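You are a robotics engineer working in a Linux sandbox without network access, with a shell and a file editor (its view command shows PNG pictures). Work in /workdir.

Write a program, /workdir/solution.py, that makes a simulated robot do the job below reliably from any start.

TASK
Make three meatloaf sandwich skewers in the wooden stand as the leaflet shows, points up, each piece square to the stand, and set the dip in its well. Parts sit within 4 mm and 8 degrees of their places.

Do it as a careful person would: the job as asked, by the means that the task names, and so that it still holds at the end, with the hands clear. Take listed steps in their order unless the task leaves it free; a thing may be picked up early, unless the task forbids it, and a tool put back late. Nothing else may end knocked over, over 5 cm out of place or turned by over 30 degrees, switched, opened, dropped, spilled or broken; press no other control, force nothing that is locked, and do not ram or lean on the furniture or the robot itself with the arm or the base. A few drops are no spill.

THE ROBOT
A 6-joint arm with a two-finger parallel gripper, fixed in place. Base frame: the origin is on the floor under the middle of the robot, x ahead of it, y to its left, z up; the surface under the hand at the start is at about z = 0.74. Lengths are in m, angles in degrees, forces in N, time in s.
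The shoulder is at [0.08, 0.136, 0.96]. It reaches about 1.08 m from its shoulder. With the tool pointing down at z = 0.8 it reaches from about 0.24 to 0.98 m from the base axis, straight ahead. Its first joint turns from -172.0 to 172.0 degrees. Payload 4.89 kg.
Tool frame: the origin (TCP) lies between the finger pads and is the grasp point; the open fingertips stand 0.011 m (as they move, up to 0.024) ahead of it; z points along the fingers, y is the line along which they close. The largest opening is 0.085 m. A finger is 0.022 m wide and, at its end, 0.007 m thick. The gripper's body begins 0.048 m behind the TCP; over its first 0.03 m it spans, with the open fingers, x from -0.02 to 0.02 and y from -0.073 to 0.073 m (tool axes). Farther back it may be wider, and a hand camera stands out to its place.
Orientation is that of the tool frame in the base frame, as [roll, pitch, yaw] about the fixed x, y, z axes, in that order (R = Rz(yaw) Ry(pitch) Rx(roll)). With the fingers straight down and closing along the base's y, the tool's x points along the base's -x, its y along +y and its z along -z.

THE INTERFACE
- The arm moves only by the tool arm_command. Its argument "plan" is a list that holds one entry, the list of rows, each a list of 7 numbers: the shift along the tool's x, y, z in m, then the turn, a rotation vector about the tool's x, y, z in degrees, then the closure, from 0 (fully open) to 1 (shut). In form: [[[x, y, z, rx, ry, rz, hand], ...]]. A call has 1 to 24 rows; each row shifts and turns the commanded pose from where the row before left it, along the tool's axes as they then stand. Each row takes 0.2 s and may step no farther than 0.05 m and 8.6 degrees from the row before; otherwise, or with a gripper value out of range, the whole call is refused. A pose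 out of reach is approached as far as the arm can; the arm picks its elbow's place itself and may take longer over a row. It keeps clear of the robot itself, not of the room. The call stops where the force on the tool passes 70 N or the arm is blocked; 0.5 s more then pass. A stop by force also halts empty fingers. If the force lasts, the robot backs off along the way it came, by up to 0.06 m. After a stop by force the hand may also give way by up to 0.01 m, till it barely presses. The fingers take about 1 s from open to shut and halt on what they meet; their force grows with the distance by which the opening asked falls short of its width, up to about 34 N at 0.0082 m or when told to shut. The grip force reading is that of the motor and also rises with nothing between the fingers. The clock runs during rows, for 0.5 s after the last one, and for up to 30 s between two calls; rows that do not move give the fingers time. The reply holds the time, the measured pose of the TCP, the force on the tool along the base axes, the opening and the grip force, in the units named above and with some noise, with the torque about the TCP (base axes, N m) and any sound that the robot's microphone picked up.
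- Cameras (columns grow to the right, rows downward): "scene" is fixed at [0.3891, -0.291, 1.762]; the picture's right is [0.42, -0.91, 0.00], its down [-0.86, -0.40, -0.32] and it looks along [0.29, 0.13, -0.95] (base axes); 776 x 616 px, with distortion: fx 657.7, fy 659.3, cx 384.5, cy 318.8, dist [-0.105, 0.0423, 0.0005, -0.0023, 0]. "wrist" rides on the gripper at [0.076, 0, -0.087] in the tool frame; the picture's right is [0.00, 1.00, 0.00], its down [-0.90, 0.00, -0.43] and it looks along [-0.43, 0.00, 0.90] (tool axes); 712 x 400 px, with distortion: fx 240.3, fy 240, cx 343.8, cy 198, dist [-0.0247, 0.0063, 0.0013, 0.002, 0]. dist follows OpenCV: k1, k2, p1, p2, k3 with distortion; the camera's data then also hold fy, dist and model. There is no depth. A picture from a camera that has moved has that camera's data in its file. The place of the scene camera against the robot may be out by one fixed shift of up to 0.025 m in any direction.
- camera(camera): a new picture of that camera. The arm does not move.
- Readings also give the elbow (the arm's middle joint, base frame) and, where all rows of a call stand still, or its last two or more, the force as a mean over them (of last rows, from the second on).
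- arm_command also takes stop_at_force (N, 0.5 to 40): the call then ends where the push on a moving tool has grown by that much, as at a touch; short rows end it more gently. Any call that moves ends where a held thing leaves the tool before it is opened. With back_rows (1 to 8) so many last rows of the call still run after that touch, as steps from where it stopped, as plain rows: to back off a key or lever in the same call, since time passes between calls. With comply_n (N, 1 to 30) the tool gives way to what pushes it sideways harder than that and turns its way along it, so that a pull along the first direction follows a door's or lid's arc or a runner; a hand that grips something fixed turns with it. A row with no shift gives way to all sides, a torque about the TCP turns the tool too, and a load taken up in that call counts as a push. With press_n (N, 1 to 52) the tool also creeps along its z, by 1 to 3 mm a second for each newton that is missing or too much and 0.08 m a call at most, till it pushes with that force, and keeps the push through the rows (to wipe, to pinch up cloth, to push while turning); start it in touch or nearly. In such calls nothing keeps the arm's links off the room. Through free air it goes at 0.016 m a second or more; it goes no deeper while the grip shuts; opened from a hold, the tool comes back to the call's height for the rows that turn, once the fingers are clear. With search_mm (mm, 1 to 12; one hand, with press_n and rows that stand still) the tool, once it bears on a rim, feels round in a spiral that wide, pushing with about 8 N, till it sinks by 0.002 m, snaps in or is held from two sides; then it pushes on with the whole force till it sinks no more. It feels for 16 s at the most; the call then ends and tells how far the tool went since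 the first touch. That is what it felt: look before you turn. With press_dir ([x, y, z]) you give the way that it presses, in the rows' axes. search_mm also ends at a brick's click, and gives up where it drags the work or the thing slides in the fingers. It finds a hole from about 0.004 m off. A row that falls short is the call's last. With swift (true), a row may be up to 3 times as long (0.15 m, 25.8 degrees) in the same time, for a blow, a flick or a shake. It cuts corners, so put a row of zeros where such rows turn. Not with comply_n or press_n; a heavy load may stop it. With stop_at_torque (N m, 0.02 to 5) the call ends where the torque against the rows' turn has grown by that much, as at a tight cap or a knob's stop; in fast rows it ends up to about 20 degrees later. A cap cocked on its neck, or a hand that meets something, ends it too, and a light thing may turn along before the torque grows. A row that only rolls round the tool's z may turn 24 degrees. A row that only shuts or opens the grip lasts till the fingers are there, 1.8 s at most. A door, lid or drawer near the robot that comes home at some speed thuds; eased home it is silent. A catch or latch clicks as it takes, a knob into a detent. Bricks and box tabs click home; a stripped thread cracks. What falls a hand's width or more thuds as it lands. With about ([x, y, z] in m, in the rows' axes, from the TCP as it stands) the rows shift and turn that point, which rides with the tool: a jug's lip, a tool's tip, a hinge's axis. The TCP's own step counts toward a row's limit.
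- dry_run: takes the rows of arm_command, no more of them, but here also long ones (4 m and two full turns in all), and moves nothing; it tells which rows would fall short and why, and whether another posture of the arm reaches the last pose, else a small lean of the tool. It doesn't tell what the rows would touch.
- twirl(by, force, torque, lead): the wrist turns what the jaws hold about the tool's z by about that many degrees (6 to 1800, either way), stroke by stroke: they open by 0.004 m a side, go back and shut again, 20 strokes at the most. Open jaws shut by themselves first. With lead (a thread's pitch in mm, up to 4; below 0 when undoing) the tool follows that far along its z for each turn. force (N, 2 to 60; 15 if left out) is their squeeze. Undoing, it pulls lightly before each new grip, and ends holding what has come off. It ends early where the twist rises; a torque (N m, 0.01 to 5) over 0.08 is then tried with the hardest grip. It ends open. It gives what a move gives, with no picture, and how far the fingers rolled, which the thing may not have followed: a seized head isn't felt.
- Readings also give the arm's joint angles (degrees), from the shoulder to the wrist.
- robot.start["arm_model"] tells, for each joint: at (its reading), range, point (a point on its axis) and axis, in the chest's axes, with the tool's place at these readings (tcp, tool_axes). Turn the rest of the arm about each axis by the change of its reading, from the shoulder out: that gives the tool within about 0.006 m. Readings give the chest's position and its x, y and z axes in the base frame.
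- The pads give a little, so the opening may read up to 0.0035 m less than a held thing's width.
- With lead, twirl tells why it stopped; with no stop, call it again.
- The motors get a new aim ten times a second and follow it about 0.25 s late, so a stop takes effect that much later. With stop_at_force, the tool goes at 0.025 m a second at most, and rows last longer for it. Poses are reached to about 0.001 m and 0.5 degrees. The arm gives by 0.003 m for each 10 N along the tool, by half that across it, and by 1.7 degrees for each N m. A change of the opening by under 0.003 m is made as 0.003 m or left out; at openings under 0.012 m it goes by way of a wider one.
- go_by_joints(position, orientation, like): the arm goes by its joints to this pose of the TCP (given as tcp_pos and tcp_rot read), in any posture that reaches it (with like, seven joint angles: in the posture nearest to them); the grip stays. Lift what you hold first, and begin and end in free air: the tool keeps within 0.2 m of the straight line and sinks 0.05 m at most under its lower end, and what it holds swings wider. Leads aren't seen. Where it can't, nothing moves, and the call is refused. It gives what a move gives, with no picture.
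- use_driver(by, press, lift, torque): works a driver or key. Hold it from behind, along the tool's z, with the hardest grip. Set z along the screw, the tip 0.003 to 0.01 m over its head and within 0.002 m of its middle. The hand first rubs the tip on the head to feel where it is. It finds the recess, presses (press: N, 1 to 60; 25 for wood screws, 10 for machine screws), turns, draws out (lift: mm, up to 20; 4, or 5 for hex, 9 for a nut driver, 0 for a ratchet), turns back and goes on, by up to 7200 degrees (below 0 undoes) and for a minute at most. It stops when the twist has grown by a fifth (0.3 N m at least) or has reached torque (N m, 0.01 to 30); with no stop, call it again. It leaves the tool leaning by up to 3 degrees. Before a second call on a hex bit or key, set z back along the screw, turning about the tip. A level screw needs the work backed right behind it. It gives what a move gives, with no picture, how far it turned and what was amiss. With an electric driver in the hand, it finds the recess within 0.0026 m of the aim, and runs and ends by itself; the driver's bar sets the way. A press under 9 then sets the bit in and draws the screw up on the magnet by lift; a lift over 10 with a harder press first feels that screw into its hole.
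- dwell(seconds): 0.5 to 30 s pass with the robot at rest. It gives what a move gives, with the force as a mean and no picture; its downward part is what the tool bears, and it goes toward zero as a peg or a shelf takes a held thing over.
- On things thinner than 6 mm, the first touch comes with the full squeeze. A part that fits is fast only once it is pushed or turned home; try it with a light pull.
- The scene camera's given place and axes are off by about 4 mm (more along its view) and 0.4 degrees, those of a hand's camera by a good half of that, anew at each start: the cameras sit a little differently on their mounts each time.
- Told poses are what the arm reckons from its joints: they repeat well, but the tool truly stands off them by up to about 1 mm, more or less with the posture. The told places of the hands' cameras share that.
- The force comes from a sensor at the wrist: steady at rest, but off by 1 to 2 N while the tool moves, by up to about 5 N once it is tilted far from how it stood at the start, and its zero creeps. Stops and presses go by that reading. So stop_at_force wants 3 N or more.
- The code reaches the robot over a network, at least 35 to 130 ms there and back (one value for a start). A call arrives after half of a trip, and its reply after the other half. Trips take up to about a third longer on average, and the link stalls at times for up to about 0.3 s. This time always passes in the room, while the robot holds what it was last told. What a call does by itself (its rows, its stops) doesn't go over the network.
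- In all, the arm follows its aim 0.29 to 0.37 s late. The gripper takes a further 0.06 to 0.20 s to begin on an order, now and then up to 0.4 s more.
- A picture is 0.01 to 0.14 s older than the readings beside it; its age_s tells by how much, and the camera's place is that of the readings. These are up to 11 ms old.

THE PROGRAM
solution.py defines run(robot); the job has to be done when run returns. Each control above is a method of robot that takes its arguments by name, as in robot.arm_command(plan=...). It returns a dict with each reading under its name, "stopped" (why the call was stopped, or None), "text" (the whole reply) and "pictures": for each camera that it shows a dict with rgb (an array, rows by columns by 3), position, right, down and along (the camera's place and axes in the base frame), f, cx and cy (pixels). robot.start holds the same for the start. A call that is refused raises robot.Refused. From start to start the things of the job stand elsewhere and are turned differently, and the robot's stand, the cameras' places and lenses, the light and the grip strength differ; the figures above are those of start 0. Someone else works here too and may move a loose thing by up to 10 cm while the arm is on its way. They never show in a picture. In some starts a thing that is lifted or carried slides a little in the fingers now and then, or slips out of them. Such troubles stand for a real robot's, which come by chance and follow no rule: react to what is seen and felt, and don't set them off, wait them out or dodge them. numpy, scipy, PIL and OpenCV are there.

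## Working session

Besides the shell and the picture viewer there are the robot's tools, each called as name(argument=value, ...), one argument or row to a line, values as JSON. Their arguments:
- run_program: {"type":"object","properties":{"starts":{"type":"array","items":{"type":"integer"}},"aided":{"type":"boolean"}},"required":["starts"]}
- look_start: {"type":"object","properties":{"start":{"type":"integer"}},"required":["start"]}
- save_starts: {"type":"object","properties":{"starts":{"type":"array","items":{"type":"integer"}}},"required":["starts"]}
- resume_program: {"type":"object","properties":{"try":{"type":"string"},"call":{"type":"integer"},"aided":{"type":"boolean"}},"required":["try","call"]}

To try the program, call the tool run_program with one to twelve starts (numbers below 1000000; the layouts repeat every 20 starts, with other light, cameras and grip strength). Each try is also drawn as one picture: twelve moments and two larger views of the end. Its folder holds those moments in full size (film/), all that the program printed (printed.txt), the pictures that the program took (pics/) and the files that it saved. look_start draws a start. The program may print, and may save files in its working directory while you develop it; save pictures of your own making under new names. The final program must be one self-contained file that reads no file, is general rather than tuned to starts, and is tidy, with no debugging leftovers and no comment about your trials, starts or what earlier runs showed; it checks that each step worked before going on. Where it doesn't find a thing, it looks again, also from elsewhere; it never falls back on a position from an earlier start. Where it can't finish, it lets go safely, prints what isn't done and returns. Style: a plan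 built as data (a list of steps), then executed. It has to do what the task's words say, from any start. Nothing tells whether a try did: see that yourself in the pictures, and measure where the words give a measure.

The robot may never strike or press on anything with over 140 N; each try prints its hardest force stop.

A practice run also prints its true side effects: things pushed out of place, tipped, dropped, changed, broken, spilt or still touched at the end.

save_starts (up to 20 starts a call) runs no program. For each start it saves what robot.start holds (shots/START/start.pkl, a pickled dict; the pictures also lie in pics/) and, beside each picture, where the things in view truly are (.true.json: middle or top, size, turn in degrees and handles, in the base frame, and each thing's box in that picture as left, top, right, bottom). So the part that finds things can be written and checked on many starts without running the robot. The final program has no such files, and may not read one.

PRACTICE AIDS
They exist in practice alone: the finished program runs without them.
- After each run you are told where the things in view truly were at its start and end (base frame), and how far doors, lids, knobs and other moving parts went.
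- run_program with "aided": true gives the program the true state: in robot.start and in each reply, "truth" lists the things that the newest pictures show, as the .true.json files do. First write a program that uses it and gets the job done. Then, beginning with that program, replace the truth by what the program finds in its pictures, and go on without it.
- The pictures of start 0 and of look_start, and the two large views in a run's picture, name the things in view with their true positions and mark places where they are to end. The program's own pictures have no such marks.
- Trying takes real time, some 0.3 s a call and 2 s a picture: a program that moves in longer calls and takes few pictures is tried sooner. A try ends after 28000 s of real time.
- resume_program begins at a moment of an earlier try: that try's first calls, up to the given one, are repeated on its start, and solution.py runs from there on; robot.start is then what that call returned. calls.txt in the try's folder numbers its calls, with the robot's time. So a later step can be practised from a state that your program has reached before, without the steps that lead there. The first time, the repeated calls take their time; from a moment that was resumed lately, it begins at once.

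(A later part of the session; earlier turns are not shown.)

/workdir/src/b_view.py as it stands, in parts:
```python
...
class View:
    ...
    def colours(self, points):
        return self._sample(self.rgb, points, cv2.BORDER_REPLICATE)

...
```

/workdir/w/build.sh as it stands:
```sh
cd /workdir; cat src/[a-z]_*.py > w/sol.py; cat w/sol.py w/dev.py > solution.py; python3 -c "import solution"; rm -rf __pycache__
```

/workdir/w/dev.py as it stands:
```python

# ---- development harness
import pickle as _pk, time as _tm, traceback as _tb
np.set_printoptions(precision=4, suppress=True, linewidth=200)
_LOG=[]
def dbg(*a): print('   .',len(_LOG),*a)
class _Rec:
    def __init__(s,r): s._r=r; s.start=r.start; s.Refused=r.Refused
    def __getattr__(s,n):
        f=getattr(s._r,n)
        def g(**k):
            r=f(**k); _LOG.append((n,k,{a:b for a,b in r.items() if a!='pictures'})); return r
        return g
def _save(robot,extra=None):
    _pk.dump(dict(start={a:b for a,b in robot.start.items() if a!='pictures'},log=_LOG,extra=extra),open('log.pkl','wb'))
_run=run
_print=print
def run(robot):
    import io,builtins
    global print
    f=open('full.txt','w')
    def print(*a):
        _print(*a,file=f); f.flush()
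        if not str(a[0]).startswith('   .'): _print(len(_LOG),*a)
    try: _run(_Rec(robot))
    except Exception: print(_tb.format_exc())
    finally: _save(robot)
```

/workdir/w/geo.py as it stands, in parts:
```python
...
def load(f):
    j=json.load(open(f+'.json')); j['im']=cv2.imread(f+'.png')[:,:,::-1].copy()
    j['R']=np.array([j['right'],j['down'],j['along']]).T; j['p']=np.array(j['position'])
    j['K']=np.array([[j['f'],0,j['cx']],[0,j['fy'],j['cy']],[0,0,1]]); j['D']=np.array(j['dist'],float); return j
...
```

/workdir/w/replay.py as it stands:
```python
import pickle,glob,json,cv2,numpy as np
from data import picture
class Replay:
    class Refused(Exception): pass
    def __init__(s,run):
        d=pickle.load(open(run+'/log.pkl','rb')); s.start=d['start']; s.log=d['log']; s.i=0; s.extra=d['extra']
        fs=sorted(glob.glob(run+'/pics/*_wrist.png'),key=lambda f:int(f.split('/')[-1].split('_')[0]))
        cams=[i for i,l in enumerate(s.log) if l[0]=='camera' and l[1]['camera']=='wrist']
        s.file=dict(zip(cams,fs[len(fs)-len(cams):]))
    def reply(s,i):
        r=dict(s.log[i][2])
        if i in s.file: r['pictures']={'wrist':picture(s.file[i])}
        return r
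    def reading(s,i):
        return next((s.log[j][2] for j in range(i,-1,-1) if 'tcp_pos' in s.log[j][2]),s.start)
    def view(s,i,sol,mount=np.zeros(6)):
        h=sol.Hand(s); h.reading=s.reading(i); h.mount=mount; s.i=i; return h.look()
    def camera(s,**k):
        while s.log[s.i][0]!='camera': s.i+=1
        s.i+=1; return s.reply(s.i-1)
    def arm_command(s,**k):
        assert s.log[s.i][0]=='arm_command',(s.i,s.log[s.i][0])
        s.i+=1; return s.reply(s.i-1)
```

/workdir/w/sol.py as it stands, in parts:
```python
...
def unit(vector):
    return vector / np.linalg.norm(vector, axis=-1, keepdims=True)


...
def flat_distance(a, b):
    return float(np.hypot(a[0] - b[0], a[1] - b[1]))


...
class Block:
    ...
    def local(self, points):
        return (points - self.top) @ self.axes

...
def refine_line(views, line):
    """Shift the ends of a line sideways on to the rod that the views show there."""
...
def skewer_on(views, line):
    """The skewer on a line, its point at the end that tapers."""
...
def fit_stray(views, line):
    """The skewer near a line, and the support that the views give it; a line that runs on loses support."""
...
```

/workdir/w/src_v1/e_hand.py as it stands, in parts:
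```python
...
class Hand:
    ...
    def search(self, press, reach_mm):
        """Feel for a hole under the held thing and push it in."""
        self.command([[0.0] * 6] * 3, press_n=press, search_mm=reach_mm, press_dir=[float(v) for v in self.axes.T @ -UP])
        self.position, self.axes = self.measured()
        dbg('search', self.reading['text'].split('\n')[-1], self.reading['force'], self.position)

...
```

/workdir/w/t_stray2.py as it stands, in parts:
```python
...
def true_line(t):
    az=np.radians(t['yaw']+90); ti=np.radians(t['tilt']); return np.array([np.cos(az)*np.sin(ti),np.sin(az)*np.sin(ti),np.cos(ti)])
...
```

```bash
cd /workdir && cat w/mk_stray.py w/t_stray2.py w/exp4.py w/exp5.py w/ed.py w/show.py && ls runs | tail -30
```

```text
import sys; sys.path.insert(0,'w')
from t_pairs import *
def work(r):
    R,mount,stand,cast,n0=setup(r); txt=open(r+'/full.txt').read(); cams=sorted(R.file)
    S=[R.view(i,sol,mount) for i in cams if n0-17<i<n0]
    board=find_board(S,stand); things=find_foods(S,board,stand,cast,lambda p:True,[k for k in FOODS for _ in range(k.count)])
    pot=find_pot(S,board,things); things+=[pot] if pot else []
    clutter=Clutter(S,board,things); rack=Block(stand.point(.1,.029,-.004),stand.axes,RACK_SIZE)
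    out=[]; seen=[]
    for m in re.finditer(r'\. (\d+) (find_stray|stray \[|CLOSE)',txt):
        n=int(m[1]); kind='close' if m[2]=='stray [' else 'search'
        idx=[i for i in cams if i>n][:5] if m[2]=='CLOSE' else [i for i in cams if i<n][-(4 if kind=='close' else 5):]
        T=list({tuple(t['centre']):t for i in idx for t in R.log[i][2].get('truth',[]) if 'steel' in t['name']}.values())
        lying=[t for t in T if 20<t.get('tilt',0)<160]
        views=[R.view(i,sol,mount) for i in idx]
        aim=np.mean([v.position for v in views],0)
        key=(kind,tuple(np.round(aim,2)),tuple(tuple(t['centre']) for t in lying))
        if key in seen: continue
        seen.append(key)
        rods=[Block(np.array(t['centre'])+UP*.0525,np.eye(3),np.array([.012,.012,.105]),True) for t in T if t not in lying]
        out.append(dict(r=r[5:],n=n,kind=kind,idx=idx,run=r,mount=mount,stand=stand,board=board,rack=rack,things=things,clutter=clutter,rods=rods,lying=lying))
    return out
if __name__=='__main__':
    old=pickle.load(open('w/stray.pkl','rb')) if '-a' in sys.argv else []
    rs=[r for g in sys.argv[1:] for r in sorted(glob.glob(g))]
    D=old+[o for out in Pool(2).imap(work,rs) for o in out]
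    pickle.dump(D,open('w/stray.pkl','wb')); print(len(D),sum(d['kind']=='close' for d in D))
import sys,time; sys.path.insert(0,'w')
from t_pairs import *
def true_line(t):
    az=np.radians(t['yaw']+90); ti=np.radians(t['tilt']); return np.array([np.cos(az)*np.sin(ti),np.sin(az)*np.sin(ti),np.cos(ti)])
def work(d):
    R=Replay(d['run']); views=[R.view(i,sol,d['mount']) for i in d['idx']]
    for v in views: v.screens=d['stand'],d['rack']
    log=[]; sol.dbg=lambda *a: log.append(a); t0=time.time()
    place=at_height(np.mean([v.position for v in views],0)+d['stand'].axes[:,0]*.06,d['stand'].top[2])
    near=[t for t in d['lying'] if flat_distance(t['centre'],place)<.15]
    find_stray(views,place,[d['board'],d['stand'],d['rack'],*d['things'],*d['rods']],d['clutter'])
    fits=log[-1][1]
    err=lambda m:min([np.linalg.norm(m-t['centre']) for t in d['lying']],default=1)
    good=[(s,round(err(m)*1e3,1)) for m,s in fits if err(m)<.012]; bad=[(s,*np.round(d['stand'].local(m)*1e3)) for m,s in fits if err(m)>=.012]
    return d['r'],d['n'],'true',[tuple(np.round(d['stand'].local(np.array(t['centre']))*1e3).astype(int).tolist())+(t['tilt'],) for t in near][:1 if not good else 0],'good',np.array(max(good,default=())),'bad',np.array(max(bad,default=())),'%.0fs'%(time.time()-t0)
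if __name__=='__main__':
    D=[d for d in pickle.load(open('w/stray.pkl','rb')) if d['kind']=='search' and re.search(sys.argv[1],d['r'])]
    for o in Pool(2).imap(work,D): print(*o)

_rng=None; _dropped=set(); _bring=Cell.bring_over
def _bring_over(self,mouth,*a):
    hand=self.hand; key=len(self.shafts)
    if hand.load.kind is SKEWER and key not in _dropped:
        _dropped.add(key)
        goal=hand.pose_for(mouth+UP*(.105+.018),self.stand.axes)[0]; f=_rng.uniform(-.15,.9)
        if f<0:
            hand.release(.012); hand.shift(UP*.07); raise Trouble('TEST drop at once')
        hand.move(at_height(hand.position,goal[2])); p0=hand.position.copy()
        hand.move(p0+f*(goal-p0)+1e-4); hand.load=None; hand.opening=.012
        hand.move(goal,step=.02); hand.shift(UP*.05)
        raise Trouble('TEST drop %.2f'%f)
    _bring(self,mouth,*a)
Cell.bring_over=_bring_over
_stray=Cell.take_stray
def _take_stray(self,s):
    T=[t for l in _LOG[-8:] for t in l[2].get('truth',[]) if 'steel' in t['name']]
    t=min(T,key=lambda t:np.linalg.norm(t['centre']-s.middle),default=None)
    if t: print('   stray: true',t['centre'],t['tilt'],'err',np.round((s.middle-t['centre'])*1e3,1),'tilt %.1f'%s.tilt)
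    _stray(self,s)
Cell.take_stray=_take_stray
PLAN=PLAN[:5]
_run0=run
def run(robot):
    global _rng
    _rng=np.random.default_rng(int(abs(robot.start['tcp_pos'][1])*1e6+robot.start['tcp_pos'][0]*1e5)+SEED)
    _run0(robot)
    T=[t for l in _LOG[-3:] for t in l[2].get('truth',[]) if 'steel' in t['name']]
    print('END',{(*t['centre'],t.get('tilt')) for t in T})
SEED=1

_rng=None; _done=set(); _mv=Hand.make_up_for_slide; _cell=None; _cnt={}
def _make_up(self):
    key=len(_cell.shafts); _cnt[key]=_cnt.get(key,0)+1
    if key not in _done and _cnt[key]>_when[key]:
        _done.add(key)
        foot=self.to_base(self.load).point(z=-.105)
        print('TEST loosen at hop',_cnt[key],'foot',np.round(_cell.stand.local(foot)*1e3))
        self.set_opening(.0062); self.set_opening(0.)
        self.mind_load()
    return _mv(self)
Hand.make_up_for_slide=_make_up
_init=Cell.__init__
def _i(self,r):
    global _cell; _cell=self; _init(self,r)
Cell.__init__=_i
_stray=Cell.take_stray
def _take_stray(self,s):
    T=[t for l in _LOG[-8:] for t in l[2].get('truth',[]) if 'steel' in t['name']]
    t=min(T,key=lambda t:np.linalg.norm(t['centre']-s.middle),default=None)
    if t: print('   stray: true',t['centre'],t['tilt'],'err',np.round((s.middle-t['centre'])*1e3,1),'tilt %.1f'%s.tilt)
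    _stray(self,s)
Cell.take_stray=_take_stray
PLAN=PLAN[:5]
_run0=run
def run(robot):
    global _rng,_when
    _rng=np.random.default_rng(int(abs(robot.start['tcp_pos'][1])*1e6+robot.start['tcp_pos'][0]*1e5)+SEED)
    _when=[0,_rng.integers(1,4),_rng.integers(3,7)]; _rng.shuffle(_when)
    _run0(robot)
    T=[t for l in _LOG[-3:] for t in l[2].get('truth',[]) if 'steel' in t['name']]
    print('END',{(*t['centre'],t.get('tilt')) for t in T})
SEED=1
def sub(f,a,b,n=1):
    s=open(f).read(); assert s.count(a)>=1,(f,a); assert n==0 or s.count(a)==n,(f,a,s.count(a)); open(f,'w').write(s.replace(a,b))
def between(f,a,b,new):
    s=open(f).read(); i=s.index(a); j=s.index(b,i) if b else len(s); open(f,'w').write(s[:i]+new+s[j:])
A,B,C,D,E,F,G=['src/'+x+'.py' for x in 'a_head b_view c_stand d_things e_hand f_job g_plan'.split()]
import sys,pickle,numpy as np
r=sys.argv[1]; a,b=int(sys.argv[2]),int(sys.argv[3]); name=sys.argv[4] if len(sys.argv)>4 else None
sys.path.insert(0,'w')
from replay import Replay
R=Replay(r)
for i in range(a,min(b+1,len(R.log))):
    n,k,v=R.log[i]
    if n=='arm_command': print(i,len(k['plan'][0]),'rows ask %.1f'%((1-k['plan'][0][-1][6])*85),{x:y for x,y in k.items() if x!='plan'},v['clock'],v['tcp_pos'],v['force'],v['width'],v['finger_force'],(v['stopped'] or '')[:70],{x:v[x] for x in v if 'sound' in x and v[x]})
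    else: print(i,n,R.file.get(i,'').split('/')[-1],[(t['name'][:6],t['centre'],t['size'],t['yaw'],t.get('tilt')) for t in v.get('truth',[]) if name and name in t['name']])
015_start42
015_start43
015_start45
015_start46
015_start55
016_start41
016_start42
016_start47
016_start50
017_start41
017_start42
017_start47
017_start50
018_start42
018_start44
018_start48
018_start49
018_start52
018_start58
019_start47
019_start50
019_start51
019_start53
019_start54
019_start56
019_start57
019_start59
020_start42
020_start47
020_start49
```

```bash
cd /workdir && sh w/build.sh && cat > w/t_close.py <<'EOF'
import sys,time; sys.path.insert(0,'w')
from t_pairs import *
from t_stray2 import true_line
def work(d):
    if not d['lying']: return (d['r'],d['n'],'no truth')
    R=Replay(d['run']); views=[R.view(i,sol,d['mount']) for i in d['idx']]
    for v in views: v.screens=d['stand'],d['rack']
    aim=np.mean([v.position for v in views],0)
    t=min(d['lying'],key=lambda t:flat_distance(t['centre'],aim))
    log=[]; sol.dbg=lambda *a: log.append(a)
    txt=open(d['run']+'/full.txt').read()
    m=re.search(r'\. %d stray \[(.*?)\] -> \[(.*?)\] \[(.*?)\]'%d['n'],txt)
    if m: along=np.array(m[3].split(),float); mid=np.array(m[1].split(),float)
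    else: along=true_line(t); mid=np.array(t['centre'])
    line=np.array([mid-along*.045,mid+along*.045])
    s,sup=fit_stray(views,line)
    return d['r'],d['n'],'true',np.round(d['stand'].local(np.array(t['centre']))*1e3),t['tilt'],t['yaw'],'err',np.round((s.middle-t['centre'])*1e3,1),'dir',np.round(s.axes[:,2],2),'old',np.round(along,2),'tl',np.round(true_line(t),2),'sup %.2f'%sup,'margin %.1f'%log[-1][2]
if __name__=='__main__':
    D=[d for d in pickle.load(open('w/stray.pkl','rb')) if d['kind']=='close' and re.search(sys.argv[1],d['r'])]
    for o in Pool(2).imap(work,D): print(*o)
EOF
python3 w/t_close.py '.'
```

```text
017_start41 111 true [-37. 119.   2.] 90 -106.0 err [-0.3  0.6  0.1] dir [-0.96  0.28  0.02] old [ 0.96 -0.28  0.  ] tl [ 0.96 -0.28  0.  ] sup 0.61 margin 41.5
017_start41 210 true [-13.  34.   2.] 90 -86.0 err [-0.5 -0.4  0.4] dir [-1.   -0.06  0.01] old [1.   0.07 0.  ] tl [1.   0.07 0.  ] sup 0.69 margin 48.6
017_start41 309 true [ 37. -25.   2.] 90 -87.0 err [ 0.5  0.2 -0.5] dir [-1.   -0.06  0.  ] old [1.   0.05 0.  ] tl [1.   0.05 0.  ] sup 0.69 margin 31.4
017_start42 111 true [-34. 122.   2.] 90 -105.0 err [-0.4 -1.6 -0.1] dir [-0.97  0.26  0.03] old [ 0.97 -0.26  0.  ] tl [ 0.97 -0.26  0.  ] sup 0.64 margin 45.7
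017_start42 292 true [-16. -27.   2.] 90 -94.0 err [-0.6 -1.1 -0.8] dir [-1.    0.06 -0.  ] old [ 1.   -0.07  0.  ] tl [ 1.   -0.07  0.  ] sup 0.62 margin 45.7
017_start47 111 true [-23. 108.   2.] 90 -100.0 err [-0.1 -0.5 -0.3] dir [-0.98  0.18  0.  ] old [ 0.98 -0.17  0.  ] tl [ 0.98 -0.17  0.  ] sup 0.63 margin 45.9
017_start47 210 true [41. 33.  3.] 61 -77.0 err [-41.7  -8.  -17.9] dir [-0.9  -0.17 -0.4 ] old [0.85 0.2  0.48] tl [0.85 0.2  0.48] sup -0.01 margin 12.0
017_start47 310 true [-33. -38.   2.] 90 -81.0 err [ 0.1 -0.5  0.4] dir [-0.99 -0.16  0.01] old [0.99 0.16 0.  ] tl [0.99 0.16 0.  ] sup 0.66 margin 48.1
017_start50 111 true [-20. 116.   3.] 90 -106.0 err [-1.3 -0.7 -1. ] dir [-0.96  0.28  0.02] old [ 0.96 -0.28  0.  ] tl [ 0.96 -0.28  0.  ] sup 0.62 margin 47.1
017_start50 209 true [36. 34.  3.] 90 -93.0 err [-1.  -0.7 -0.3] dir [-1.    0.04 -0.02] old [ 1.   -0.05  0.  ] tl [ 1.   -0.05  0.  ] sup 0.66 margin 22.7
017_start50 317 true [ 29. -28.   3.] 90 -85.0 err [ 0.1 -0.8 -1.3] dir [-1.   -0.09 -0.03] old [1.   0.09 0.  ] tl [1.   0.09 0.  ] sup 0.64 margin 24.2
020_start42 226 true [ 69. -48. -21.] 90 -21.0 err [128.2  11.6  -6.9] dir [ 0.02  1.   -0.02] old [-0.02 -1.    0.04] tl [0.36 0.93 0.  ] sup -0.05 margin 38.0
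020_start42 281 true [ 69. -48. -21.] 90 -21.0 err [ 159.  -138.3   20.7] dir [0.11 0.99 0.06] old [-0.05 -1.   -0.04] tl [0.36 0.93 0.  ] sup -0.03 margin 17.9
020_start42 336 true [ 69. -48. -21.] 90 -21.0 err [ 270.6 -106.3   -4.4] dir [0.02 0.96 0.27] old [-0.06 -0.96 -0.26] tl [0.36 0.93 0.  ] sup 0.00 margin 66.3
020_start47 208 true [ 69. -46. -22.] 90 161.0 err [ 0.7 -1.6  0.4] dir [-0.34 -0.94  0.02] old [-0.32 -0.95 -0.01] tl [-0.33 -0.95  0.  ] sup 0.50 margin 24.9
020_start47 274 true [ 64. -45. -22.] 90 161.0 err [ 0.1 -1.6  1.2] dir [-0.33 -0.94 -0.  ] old [0.33 0.94 0.  ] tl [-0.33 -0.95  0.  ] sup 0.49 margin 14.9
020_start49 214 true [ 68.   5. -22.] 90 159.0 err [  31.  -386.4   -7.2] dir [0.71 0.67 0.21] old [-0.72 -0.68 -0.18] tl [-0.36 -0.93  0.  ] sup 0.04 margin 2.4
020_start49 328 true [ 68.   5. -22.] 90 159.0 err [  37.3 -381.1   -9.3] dir [0.73 0.67 0.13] old [0.74 0.66 0.14] tl [-0.36 -0.93  0.  ] sup 0.03 margin 0.2
020_start49 393 true [ 68.   5. -22.] 90 159.0 err [20.6 13.5  4.7] dir [ 0.02  1.   -0.05] old [-0.02 -1.    0.05] tl [-0.36 -0.93  0.  ] sup -0.03 margin 4.8
```

```bash
cd /workdir && cat > w/t_close2.py <<'EOF'
import sys,time; sys.path.insert(0,'w')
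from t_pairs import *
from t_stray2 import true_line
D=[d for d in pickle.load(open('w/stray.pkl','rb')) if d['kind']=='close' and re.search(sys.argv[1],d['r']+'_%d'%d['n'])]
rows=[]
for d in D:
    R=Replay(d['run']); views=[R.view(i,sol,d['mount']) for i in d['idx']]
    for v in views: v.screens=d['stand'],d['rack']
    aim=np.mean([v.position for v in views],0)
    t=min(d['lying'],key=lambda t:flat_distance(t['centre'],aim))
    along=true_line(t); mid=np.array(t['centre'])
    line=refine_line(views,np.array([mid-along*.045,mid+along*.045]))
    skewer_on(views,line); e=skewer_on.evidence
    along=unit(line[1]-line[0])
    for v in views:
        pts=line.mean(0)+np.arange(-220,221)[:,None]*.0005*along
        across=unit(np.cross(along,pts-v.position))
        rows.append(v.colours(pts[:,None]+across[:,None]*(np.arange(-14,15)*.0004)[:,None]).transpose(1,0,2))
    rows.append(np.repeat(np.clip(128+70*e.T,0,255)[...,None],3,-1)); rows.append(np.zeros((4,441,3))+[255,0,0])
img=np.vstack(rows).clip(0,255).astype(np.uint8)
cv2.imwrite('w/a.png',cv2.resize(img[...,::-1],None,fx=3,fy=2,interpolation=cv2.INTER_CUBIC))
EOF
python3 w/t_close2.py '017_start41_210|017_start50_317|020_start47_274|017_start47_310'
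```

```text
(no output)
```

View /workdir/w/a.png

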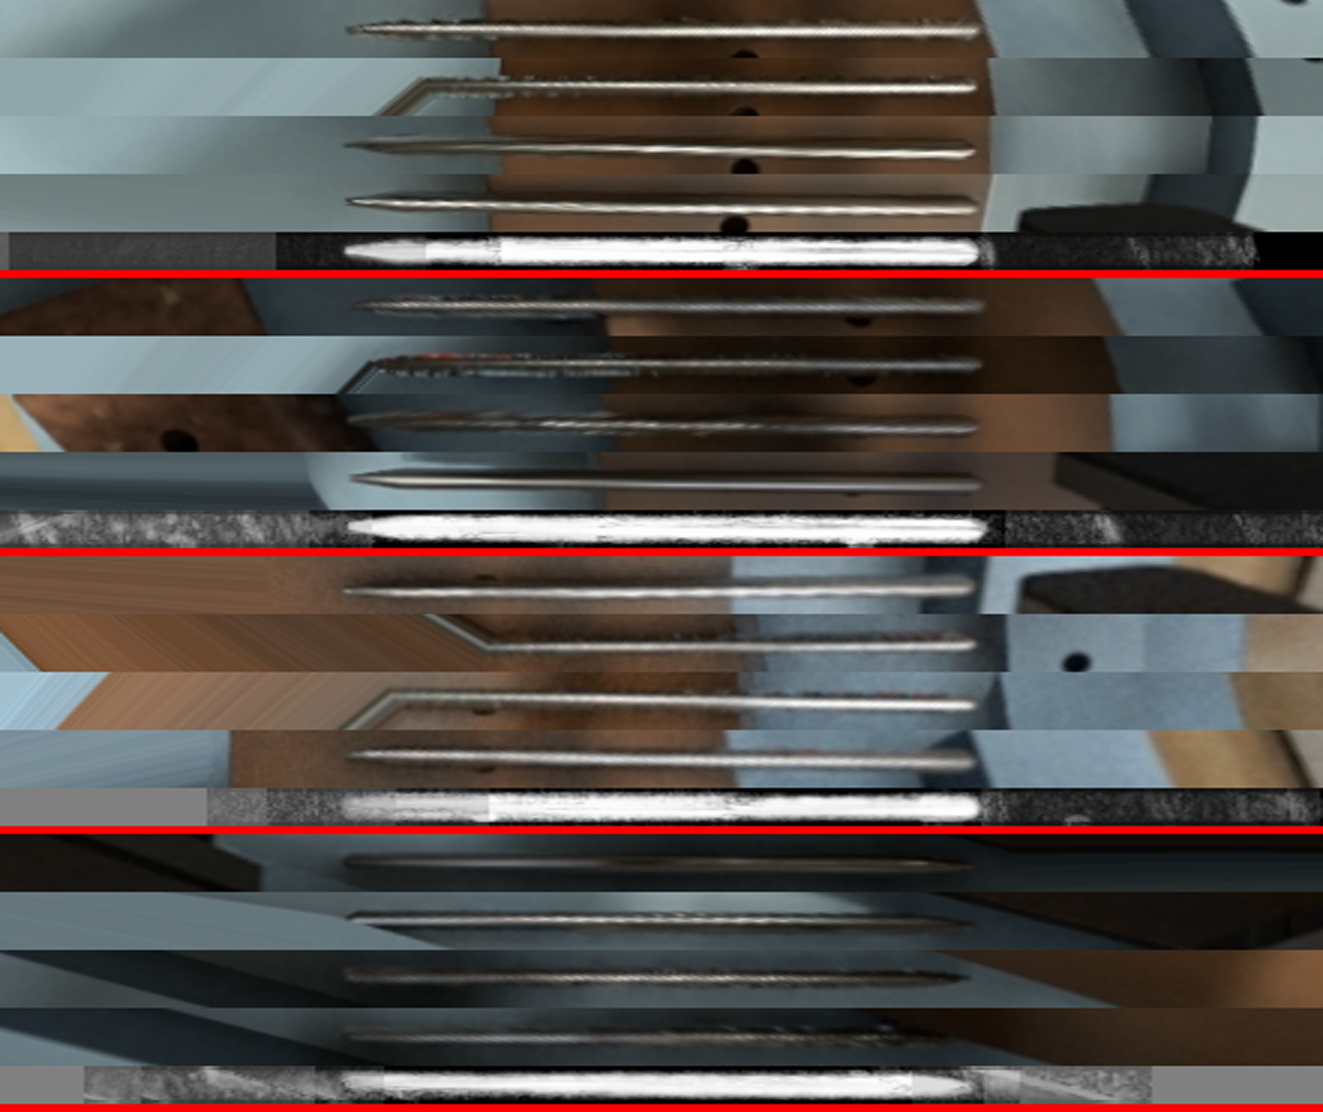

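```bash
cd /workdir && grep -h -E "END|stray \[|take stray|skewer_on" runs/017_start41/full.txt | cut -c1-220; echo; grep -h -E "END" runs/017_*/full.txt runs/020_*/full.txt | cut -c1-250; grep -n "stray'" w/src_v2/f_job.py w/src_v3/f_job.py | cut -c1-200
```

```text
   . 96 skewer_on [0.1908 0.0425] 0.31508097
   . 96 skewer_on [0.0735 0.3369] 0.3003799
   . 96 skewer_on [0.2084 0.0579] 0.29798168
   . 96 skewer_on [0.0575 0.2785] 0.30548796
   . 96 skewer_on [0.2776 0.0519] 0.31077278
   . 96 skewer_on [0.0559 0.2761] 0.29778644
   . 96 skewer_on [0.0338 0.0929] 0.09874599
   . 96 skewer_on [0.0365 0.0218] 0.064646885
   . 96 skewer_on [0.0274 0.1093] 0.09516947
   . 96 skewer_on [0.0291 0.0292] 0.058590546
   . 96 skewer_on [0.3242 0.0729] 0.30901468
   . 96 skewer_on [0.0508 0.279 ] 0.30352414
   . 96 find_stray [(array([0.6247, 0.0138, 0.7785]), np.float32(0.45)), (array([0.6245, 0.0139, 0.7786]), np.float32(0.46)), (array([0.6244, 0.0139, 0.7786]), np.float32(0.45)), (array([0.6243, 0.0139, 0.7786]), np.floa
   . 111 skewer_on [0.0053 0.0916] 0.38533637
   . 111 skewer_on [0.0165 0.0831] 0.37303567
   . 111 stray [0.6245 0.0139 0.7786] 89.05979780891832 -> [0.6235 0.0143 0.7784] [-0.959   0.2832  0.0072] 89.58751449107694 0.5595535
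   . 111 take stray [0.5913 0.0238 0.7944] -16.451429099341635 39.999999999999986 0.0142 0.026234194283602633
   . 195 skewer_on [-0.0135  0.1091] 0.41398472
   . 195 skewer_on [-0.0021  0.154 ] 0.4210136
   . 195 skewer_on [0.0033 0.1559] 0.40070224
   . 195 skewer_on [-0.001   0.1474] 0.41713038
   . 195 skewer_on [0.0161 0.1099] 0.426005
   . 195 skewer_on [-0.0038  0.1552] 0.4216271
   . 195 skewer_on [-0.0056  0.1423] 0.42304736
   . 195 skewer_on [-0.0071  0.1615] 0.42048225
   . 195 skewer_on [0.0001 0.1306] 0.4329388
   . 195 skewer_on [-0.0014  0.0973] 0.42787975
   . 195 skewer_on [ 0.0251 -0.0333] 0.13524528
   . 195 skewer_on [-0.0041  0.0041] 0.059531406
   . 195 find_stray [(array([ 0.6475, -0.072 ,  0.7779]), np.float32(0.63)), (array([ 0.6473, -0.072 ,  0.7778]), np.float32(0.63)), (array([ 0.6475, -0.072 ,  0.7779]), np.float32(0.63)), (array([ 0.6473, -0.072 ,  0.77
   . 210 skewer_on [0.0316 0.1439] 0.3932149
   . 210 skewer_on [0.0222 0.142 ] 0.3914469
   . 210 stray [ 0.6477 -0.0714  0.7761] 89.92468060467353 -> [ 0.6472 -0.0717  0.7776] [-0.9977 -0.0678  0.0007] 89.96236403998056 0.58717036
   . 210 take stray [ 0.6235 -0.0733  0.7989] 3.8851969948812357 39.999999999999986 0.0142 0.02493445921202048
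   . 294 skewer_on [0.0946 0.1238] 0.45100138
   . 294 skewer_on [0.0675 0.0905] 0.4599803
   . 294 skewer_on [0.0555 0.0968] 0.45322895
   . 294 skewer_on [0.077  0.0787] 0.4610671
   . 294 skewer_on [0.0821 0.0861] 0.4591171
   . 294 skewer_on [0.0713 0.0877] 0.46005747
   . 294 skewer_on [0.0857 0.087 ] 0.44454125
   . 294 skewer_on [0.0782 0.0805] 0.46069747
   . 294 skewer_on [0.0805 0.088 ] 0.46348548
   . 294 skewer_on [0.0821 0.0798] 0.4590807
   . 294 skewer_on [-0.0048  0.0629] 0.088554636
   . 294 skewer_on [-0.0035  0.0195] 0.0470365
   . 294 find_stray [(array([ 0.6977, -0.1299,  0.7769]), np.float64(0.64)), (array([ 0.698 , -0.1299,  0.777 ]), np.float64(0.63)), (array([ 0.6978, -0.1299,  0.777 ]), np.float64(0.64)), (array([ 0.6979, -0.1299,  0.77
   . 309 skewer_on [0.0972 0.0414] 0.443874
   . 309 skewer_on [0.0477 0.1086] 0.4317502
   . 309 stray [ 0.698  -0.1299  0.777 ] 89.02118477688262 -> [ 0.6975 -0.1299  0.7779] [-0.9984 -0.0558 -0.0079] 90.45116251075589 0.6476253
   . 309 take stray [ 0.6736 -0.1312  0.799 ] 3.201241985287415 39.99999999999997 0.0142 0.024937195032058854
END {(0.659, 0.006, 0.808, 2), (0.66, -0.136, 0.808, 0), (0.66, -0.065, 0.808, 0)}

END {(0.659, 0.006, 0.808, 2), (0.66, -0.136, 0.808, 0), (0.66, -0.065, 0.808, 0)}
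END {(0.61, -0.166, 0.808, 0), (0.611, -0.239, 0.808, 2), (0.611, -0.093, 0.808, 0)}
END {(0.709, 0.056, 0.808, 2), (0.709, -0.016, 0.808, 2), (0.709, -0.086, 0.808, 1)}
END {(0.608, -0.094, 0.808, 2), (0.611, -0.166, 0.808, 2), (0.612, -0.237, 0.808, 2)}
END {(0.611, -0.092, 0.808, 2), (0.61, -0.165, 0.808, 0), (0.678, -0.254, 0.754, 90)}
END {(0.71, -0.015, 0.808, 0), (0.709, 0.057, 0.808, 2), (0.71, -0.086, 0.808, 179)}
END {(0.76, -0.122, 0.804, 2), (0.728, -0.1, 0.754, 90), (0.66, 0.007, 0.808, 0)}
w/src_v3/f_job.py:515:            dbg('stray', skewer.middle, skewer.tilt, '->', self.things[-1].middle, self.things[-1].axes[:, 2], self.things[-1].tilt, support)
w/src_v3/f_job.py:546:        dbg('take stray', grasp.position, heading(grasp.axes), np.degrees(np.arccos(-grasp.axes[:, 2] @ skewer.axes[:, 2])), grasp.opening, grasp.merit)
```

```bash
cd /workdir && cat w/sol.py w/exp5.py w/dev.py > solution.py
```

```text
(no output)
```

run_program(
  starts=[42,47,49],
  aided=true,
)

```text
start 42: the program ran to its end; ended at 379 s after 274 calls; force stops 0; side effects: none; picture: runs/021_start42/film.png
truly, at the start (base frame, m): dip pot middle [0.546, -0.591, 0.759], turned 45.0 degrees; toast square middle [0.557, 0.005, 0.759], turned 98.0 degrees; toast square middle [0.503, -0.121, 0.759], turned -21.0 degrees; steel skewer middle [0.71, -0.131, 0.804], turned -90.0 degrees; meatloaf square middle [0.515, -0.319, 0.76], turned 112.0 degrees; tomato slice middle [0.641, -0.655, 0.745], turned -159.0 degrees; toast square middle [0.67, 0.026, 0.759], turned 107.0 degrees; toast square middle [0.582, 0.071, 0.759], turned 100.0 degrees; steel skewer middle [0.71, -0.176, 0.804], turned -90.0 degrees; meatloaf square middle [0.588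, -0.448, 0.76], turned 26.0 degrees; cheese square middle [0.744, -0.513, 0.757], turned -84.0 degrees; toast square middle [0.492, 0.087, 0.759], turned 6.0 degrees; toast square middle [0.636, 0.148, 0.758], turned -112.0 degrees; steel skewer middle [0.71, -0.221, 0.804], turned -90.0 degrees; meatloaf square middle [0.446, -0.515, 0.76], turned -56.0 degrees; cucumber slice middle [0.534, -0.522, 0.757], turned -175.0 degrees
truly, at the end (base frame, m): dip pot middle [0.546, -0.591, 0.759], turned 45.0 degrees; toast square middle [0.557, 0.005, 0.759], turned 98.0 degrees; toast square middle [0.503, -0.121, 0.759], turned -21.0 degrees; steel skewer middle [0.61, -0.093, 0.808], turned -88.0 degrees; meatloaf square middle [0.515, -0.319, 0.76], turned 112.0 degrees; tomato slice middle [0.641, -0.655, 0.745], turned -159.0 degrees; toast square middle [0.67, 0.026, 0.759], turned 107.0 degrees; toast square middle [0.582, 0.071, 0.759], turned 100.0 degrees; steel skewer middle [0.609, -0.166, 0.808], turned -79.0 degrees; meatloaf square middle [0.588, -0.448, 0.76], turned 26.0 degrees; cheese square middle [0.744, -0.513, 0.757], turned -84.0 degrees; toast square middle [0.492, 0.087, 0.759], turned 6.0 degrees; toast square middle [0.636, 0.148, 0.758], turned -112.0 degrees; steel skewer middle [0.61, -0.237, 0.808], turned -153.0 degrees; meatloaf square middle [0.446, -0.515, 0.76], turned -56.0 degrees; cucumber slice middle [0.534, -0.522, 0.757], turned -175.0 degrees
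53 TEST loosen at hop 1 foot [101.  75.  21.]
113 TEST loosen at hop 7 foot [ 0. 40. 21.]
151 TEST loosen at hop 2 foot [ 83. -19.  20.]
153 stand skewer 3 in its hole: the skewer slipped out of the fingers
208    stray: true [0.65, -0.24, 0.779] 75 err [-2.3 -2.5 -0.4] tilt 75.8
274 The three skewers and the dip are in the stand.
274 END {(0.61, -0.237, 0.808, 0), (0.61, -0.093, 0.808, 0), (0.609, -0.166, 0.808, 3)}

start 47: the program ran to its end; ended at 664 s after 416 calls; force stops 0; side effects: none; picture: runs/021_start47/film.png
truly, at the start (base frame, m): dip pot middle [0.595, -0.354, 0.771], turned -91.0 degrees; toast square middle [0.601, 0.069, 0.759], turned 66.0 degrees; toast square middle [0.618, 0.256, 0.759], turned 75.0 degrees; steel skewer middle [0.81, 0.019, 0.804], turned -90.0 degrees; meatloaf square middle [0.826, -0.156, 0.76], turned 48.0 degrees; tomato slice middle [0.618, -0.165, 0.757], turned 91.0 degrees; toast square middle [0.633, 0.143, 0.759], turned -16.0 degrees; toast square middle [0.841, 0.286, 0.759], turned 69.0 degrees; steel skewer middle [0.81, -0.026, 0.804], turned -90.0 degrees; meatloaf square middle [0.586, -0.099, 0.76], turned -15.0 degrees; cheese square middle [0.674, -0.267, 0.757], turned -19.0 degrees; toast square middle [0.761, 0.203, 0.759], turned -164.0 degrees; toast square middle [0.821, 0.098, 0.759], turned -165.0 degrees; steel skewer middle [0.81, -0.071, 0.804], turned -90.0 degrees; meatloaf square middle [0.823, -0.314, 0.76], turned -15.0 degrees; cucumber slice middle [0.725, -0.455, 0.745], turned 94.0 degrees
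truly, at the end (base frame, m): dip pot middle [0.595, -0.354, 0.771], turned -91.0 degrees; toast square middle [0.601, 0.069, 0.759], turned 66.0 degrees; toast square middle [0.618, 0.256, 0.759], turned 75.0 degrees; steel skewer middle [0.709, 0.056, 0.808], turned -87.0 degrees; meatloaf square middle [0.826, -0.156, 0.76], turned 48.0 degrees; tomato slice middle [0.618, -0.165, 0.757], turned 91.0 degrees; toast square middle [0.633, 0.143, 0.759], turned -16.0 degrees; toast square middle [0.841, 0.286, 0.759], turned 69.0 degrees; steel skewer middle [0.71, -0.015, 0.808], turned -82.0 degrees; meatloaf square middle [0.586, -0.099, 0.76], turned -15.0 degrees; cheese square middle [0.674, -0.267, 0.757], turned -19.0 degrees; toast square middle [0.761, 0.203, 0.759], turned -164.0 degrees; toast square middle [0.821, 0.098, 0.759], turned -165.0 degrees; steel skewer middle [0.71, -0.087, 0.808], turned -90.0 degrees; meatloaf square middle [0.823, -0.314, 0.76], turned -15.0 degrees; cucumber slice middle [0.725, -0.455, 0.745], turned 94.0 degrees
53 TEST loosen at hop 1 foot [100.  75.  20.]
113 TEST loosen at hop 7 foot [-0. 40. 20.]
149 TEST loosen at hop 2 foot [ 82. -18.  21.]
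151 stand skewer 3 in its hole: the skewer slipped out of the fingers
206    stray: true [0.863, -0.082, 0.758] 110 err [1.2 0.2 1.2] tilt 109.5
255    stray: true [0.806, -0.234, 0.754] 90 err [ 0.6 -0.4  0.3] tilt 90.1
267 stand skewer 3 in its hole: the skewer slipped out of the fingers
322    stray: true [0.806, -0.23, 0.754] 90 err [ 0.3 -1.   0.5] tilt 90.2
333 stand skewer 3 in its hole: the fingers did not get hold of the skewer
388    stray: true [0.805, -0.227, 0.754] 90 err [-0.3 -0.3  0.6] tilt 90.4
416 The three skewers and the dip are in the stand.
416 END {(0.709, 0.056, 0.808, 2), (0.71, -0.015, 0.808, 0), (0.71, -0.087, 0.808, 1)}

start 49: the program ran to its end; ended at 335 s after 236 calls; force stops 0; side effects: none; picture: runs/021_start49/film.png
truly, at the start (base frame, m): dip pot middle [0.56, -0.111, 0.771], turned -20.0 degrees; toast square middle [0.548, 0.05, 0.759], turned -161.0 degrees; toast square middle [0.767, 0.082, 0.759], turned -166.0 degrees; steel skewer middle [0.76, -0.032, 0.804], turned -90.0 degrees; meatloaf square middle [0.577, -0.323, 0.76], turned 25.0 degrees; tomato slice middle [0.575, -0.533, 0.745], turned -11.0 degrees; toast square middle [0.645, 0.113, 0.759], turned -94.0 degrees; toast square middle [0.57, -0.023, 0.759], turned 161.0 degrees; steel skewer middle [0.76, -0.077, 0.804], turned -90.0 degrees; meatloaf square middle [0.755, -0.195, 0.76], turned 66.0 degrees; cheese square middle [0.756, -0.52, 0.745], turned -140.0 degrees; toast square middle [0.661, 0.199, 0.759], turned -178.0 degrees; toast square middle [0.795, 0.176, 0.759], turned -50.0 degrees; steel skewer middle [0.76, -0.122, 0.804], turned -90.0 degrees; meatloaf square middle [0.671, -0.298, 0.76], turned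 72.0 degrees; cucumber slice middle [0.501, -0.406, 0.757], turned 1.0 degrees
truly, at the end (base frame, m): dip pot middle [0.56, -0.111, 0.771], turned -20.0 degrees; toast square middle [0.548, 0.05, 0.759], turned -161.0 degrees; toast square middle [0.767, 0.082, 0.759], turned -166.0 degrees; steel skewer middle [0.662, 0.006, 0.808], turned -89.0 degrees; meatloaf square middle [0.577, -0.323, 0.76], turned 25.0 degrees; tomato slice middle [0.575, -0.533, 0.745], turned -11.0 degrees; toast square middle [0.645, 0.113, 0.759], turned -94.0 degrees; toast square middle [0.57, -0.023, 0.759], turned 161.0 degrees; steel skewer middle [0.66, -0.065, 0.808], turned -106.0 degrees; meatloaf square middle [0.755, -0.195, 0.76], turned 66.0 degrees; cheese square middle [0.756, -0.52, 0.745], turned -140.0 degrees; toast square middle [0.661, 0.199, 0.759], turned -178.0 degrees; toast square middle [0.795, 0.176, 0.759], turned -50.0 degrees; steel skewer middle [0.659, -0.138, 0.808], turned -95.0 degrees; meatloaf square middle [0.671, -0.298, 0.76], turned 72.0 degrees; cucumber slice middle [0.501, -0.406, 0.757], turned 1.0 degrees
53 TEST loosen at hop 1 foot [100.  75.  20.]
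106 TEST loosen at hop 4 foot [50. 35. 20.]
108 stand skewer 2 in its hole: the skewer slipped out of the fingers
163    stray: true [0.702, -0.073, 0.779] 60 err [-2.   0.1  1.3] tilt 61.0
227 TEST loosen at hop 7 foot [ -0. -32.  20.]
229 stand skewer 3 in its hole: the skewer slipped out of the fingers
236 The three skewers and the dip are in the stand.
236 END {(0.662, 0.006, 0.808, 2), (0.659, -0.138, 0.808, 1), (0.66, -0.065, 0.808, 0)}
```

```bash
cd /workdir && grep -v -E "skewer_on|find_stray" runs/021_start47/full.txt | sed -n '/ 151 /,$p' | cut -c1-200 | head -80; python3 w/show.py runs/021_start47 256 268 steel | cut -c1-260
```

```text
256 4 rows ask 14.2 {} 379.7 [0.8268, -0.2091, 0.8899] [0.1, -0.1, 0.2] 0.014 0.1  {}
257 11 rows ask 14.2 {} 382.5 [0.7897, -0.2445, 0.8895] [0.8, 1.2, 0.1] 0.014 0.0  {}
258 3 rows ask 14.2 {} 383.7 [0.7899, -0.2446, 0.8376] [0.6, 1.0, 0.3] 0.014 0.1  {}
259 12 rows ask 14.2 {'stop_at_force': 3.5} 386.8 [0.7896, -0.2444, 0.7856] [0.1, 1.2, 0.4] 0.014 0.0  {}
260 18 rows ask 14.2 {'stop_at_force': 3.5} 390.2 [0.7898, -0.2441, 0.778] [0.4, 1.1, 1.1] 0.014 0.1 stopped in row 15: the force on the tool changed by as much as was ask {}
261 2 rows ask 14.2 {} 391.3 [0.7901, -0.243, 0.7789] [0.1, 1.6, 0.2] 0.014 0.1  {}
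262 2 rows ask 0.0 {} 392.9 [0.7901, -0.243, 0.7789] [0.0, 1.4, 0.6] 0.0039 37.5  {}
263 1 rows ask 0.0 {} 393.7 [0.7901, -0.2431, 0.7789] [0.2, 1.6, 0.7] 0.0039 37.4  {}
264 8 rows ask 0.0 {} 396.0 [0.7899, -0.2432, 0.819] [-0.7, 1.1, -0.6] 0.0039 37.4  {}
265 3 rows ask 0.0 {} 397.3 [0.7896, -0.244, 0.8716] [0.8, 1.2, -0.5] 0.0039 37.8  {}
266 15 rows ask 0.0 {} 398.6 [0.7798, -0.2141, 0.8729] [0.5, 0.2, -0.7] 0.0 31.9 stopped in row 3: the held thing left the tool; the commanded pose is  {}
267 2 rows ask 0.0 {} 399.6 [0.7796, -0.2142, 0.9056] [-0.5, 0.9, -0.3] 0.0 32.2  {}
268 8 rows ask 0.0 {} 401.8 [0.7269, -0.1718, 0.9061] [0.2, -0.3, 0.2] 0.0 32.7  {}
```

```bash
cd /workdir && grep -v -E "skewer_on|find_stray" runs/021_start47/full.txt | tail -n 42 | cut -c1-200;  python3 w/show.py runs/021_start47 322 333 steel | cut -c1-220
```

```text
   stray: true [0.806, -0.234, 0.754] 90 err [ 0.6 -0.4  0.3] tilt 90.1
   . 255 take stray [ 0.7897 -0.2441  0.7772] 29.842521126148974 49.99999999999998 0.0142 0.024630629915495406
   . 261 stopped stopped in row 15: the force on the tool changed by as much  [0.4, 1.1, 1.1] [ 0.7898 -0.2441  0.778 ] 0.014 0.1
   . 262 down [0.4066 1.1378 1.685 ]
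   . 264 grip skewer 0.0 0.0039 37.4 [0.2, 1.6, 0.7]
   . 267 stopped stopped in row 3: the held thing left the tool; the commande [0.5, 0.2, -0.7] [ 0.7798 -0.2141  0.8729] 0.0 31.9
stand skewer 3 in its hole: the skewer slipped out of the fingers
   . 274 fit_stand [0.0625 0.4375 0.0094] 0.69
   . 274 shaft [0.4 1.2] [-1.8908 -1.547 ] [0.01   0.0552 0.0085] [0.0157 0.0563 0.0177]
   . 284 fit_stand [2.75   1.5    0.0187] 0.73
   . 290 fit_stand [ 0.      0.1875 -0.0375] 0.74
   . 290 shaft [1.2 0.8] [ 2.4064 -0.5157] [0.0402 0.0154 0.0299] [0.0581 0.0172 0.0311]
   . 290 STEP stand skewer 3 in its hole 424.3
   . 296 fit_stand [0.5    0.     0.1125] 0.69
   . 296 shaft [ 4.  -0.4] [ 2.2345 -1.0313] [0.0067 0.0459 0.0191] [0.0513 0.0467 0.0195]
   . 322 stray [ 0.806  -0.2303  0.7541] -> [ 0.8063 -0.231   0.7545] [-0.9402 -0.3405 -0.0032] 90.18395219413827 0.5906973869909284
   stray: true [0.806, -0.23, 0.754] 90 err [ 0.3 -1.   0.5] tilt 90.2
   . 322 take stray [ 0.8067 -0.2308  0.7774] 19.907514344125378 49.99999999999997 0.0142 0.0240703699426235
   . 328 stopped stopped in row 14: the force on the tool changed by as much  [0.4, 1.2, 1.3] [ 0.8076 -0.2311  0.7779] 0.0135 0.0
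   . 329 down [ 0.9055 -0.2929  0.4688]
   . 331 grip skewer 0.0 0.0 31.9 [-0.3, 1.0, 5.8]
stand skewer 3 in its hole: the fingers did not get hold of the skewer
   . 340 fit_stand [-0.125   0.25    0.0562] 0.69
   . 340 shaft [-1.2 -0.4] [-0.8594  2.2345] [0.0218 0.0398 0.013 ] [0.0227 0.0401 0.0178]
   . 350 fit_stand [ 2.4375  0.9688 -0.0188] 0.73
   . 356 fit_stand [-0.125   0.3125  0.0375] 0.74
   . 356 shaft [ 1.2 -1.2] [ 1.8908 -1.7189] [0.0386 0.0143 0.037 ] [0.0597 0.0144 0.0385]
   . 356 STEP stand skewer 3 in its hole 547.2
   . 362 fit_stand [0.3125 0.     0.0562] 0.7
   . 362 shaft [-4. -4.] [-1.8908 -1.7189] [ 0.0532  0.0101 -0.0009] [0.0541 0.0402 0.0229]
   . 388 stray [ 0.8051 -0.2268  0.7533] -> [ 0.8047 -0.2273  0.7546] [-0.942  -0.3355 -0.0062] 90.35479962066594 0.5856710175760824
   stray: true [0.805, -0.227, 0.754] 90 err [-0.3 -0.3  0.6] tilt 90.4
   . 388 take stray [ 0.7674 -0.2406  0.7772] 19.604373506617048 49.99999999999998 0.0142 0.02407158250597353
   . 394 stopped stopped in row 18: the force on the tool changed by as much  [0.2, 1.4, 1.6] [ 0.7667 -0.241   0.778 ] 0.0143 0.3
   . 395 down [-0.628  -0.3778  0.7581]
   . 397 grip skewer 0.0 0.0039 38.3 [0.0, 1.8, 1.1]
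   . 402 hole None
   . 407 sunk (0.0, 0.0) [-0.4069  0.0743  3.0468] [  0.0931   0.2743 -19.3532] [-0.2, -1.1, 1.4]
   . 416 fit_stand [ 0.      0.375  -0.0187] 0.69
   . 416 shaft [0.  0.8] [-1.0313 -0.6875] [0.4593 0.4782 0.509 ] [0.4669 0.4873 0.524 ]
The three skewers and the dip are in the stand.
END {(0.709, 0.056, 0.808, 2), (0.71, -0.015, 0.808, 0), (0.71, -0.087, 0.808, 1)}
322 2 rows ask 14.2 {} 499.8 [0.8665, -0.2894, 0.7992] [0.7, 0.3, 1.2] 0.0135 0.0  {}
323 4 rows ask 14.2 {} 501.2 [0.8667, -0.2893, 0.8895] [0.3, -0.3, -0.3] 0.0135 0.1  {}
324 10 rows ask 14.2 {} 503.9 [0.8064, -0.2309, 0.8896] [0.7, 0.4, 0.5] 0.0135 0.0  {}
325 3 rows ask 14.2 {} 505.2 [0.8068, -0.2308, 0.837] [0.5, 0.5, 0.3] 0.0135 0.1  {}
326 12 rows ask 14.2 {'stop_at_force': 3.5} 508.2 [0.8068, -0.2309, 0.7858] [0.5, 0.2, 0.4] 0.0135 0.1  {}
327 18 rows ask 14.2 {'stop_at_force': 3.5} 511.6 [0.8076, -0.2311, 0.7779] [0.4, 1.2, 1.3] 0.0135 0.0 stopped in row 14: the force on the tool changed by as much as was ask {}
328 2 rows ask 14.2 {} 512.6 [0.8076, -0.2311, 0.7779] [0.3, 1.0, 1.5] 0.0135 0.1  {}
329 2 rows ask 0.0 {} 514.2 [0.8075, -0.231, 0.7813] [-0.5, 1.1, 5.8] 0.0 31.7  {}
330 1 rows ask 0.0 {} 515.0 [0.8076, -0.2309, 0.7813] [-0.3, 1.0, 5.8] 0.0 31.9  {}
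331 2 rows ask 14.2 {} 516.7 [0.8075, -0.231, 0.7816] [-0.3, 0.7, 0.1] 0.014 0.0  {}
332 6 rows ask 14.2 {} 518.5 [0.8073, -0.231, 0.8386] [0.4, 0.1, -0.6] 0.014 0.0  {}
333 3 rows ask 14.2 {} 519.8 [0.8076, -0.2312, 0.9061] [0.3, 0.8, -0.2] 0.014 0.1  {}
```

```bash
cd /workdir && sh w/build.sh
```

```text
(no output)
```

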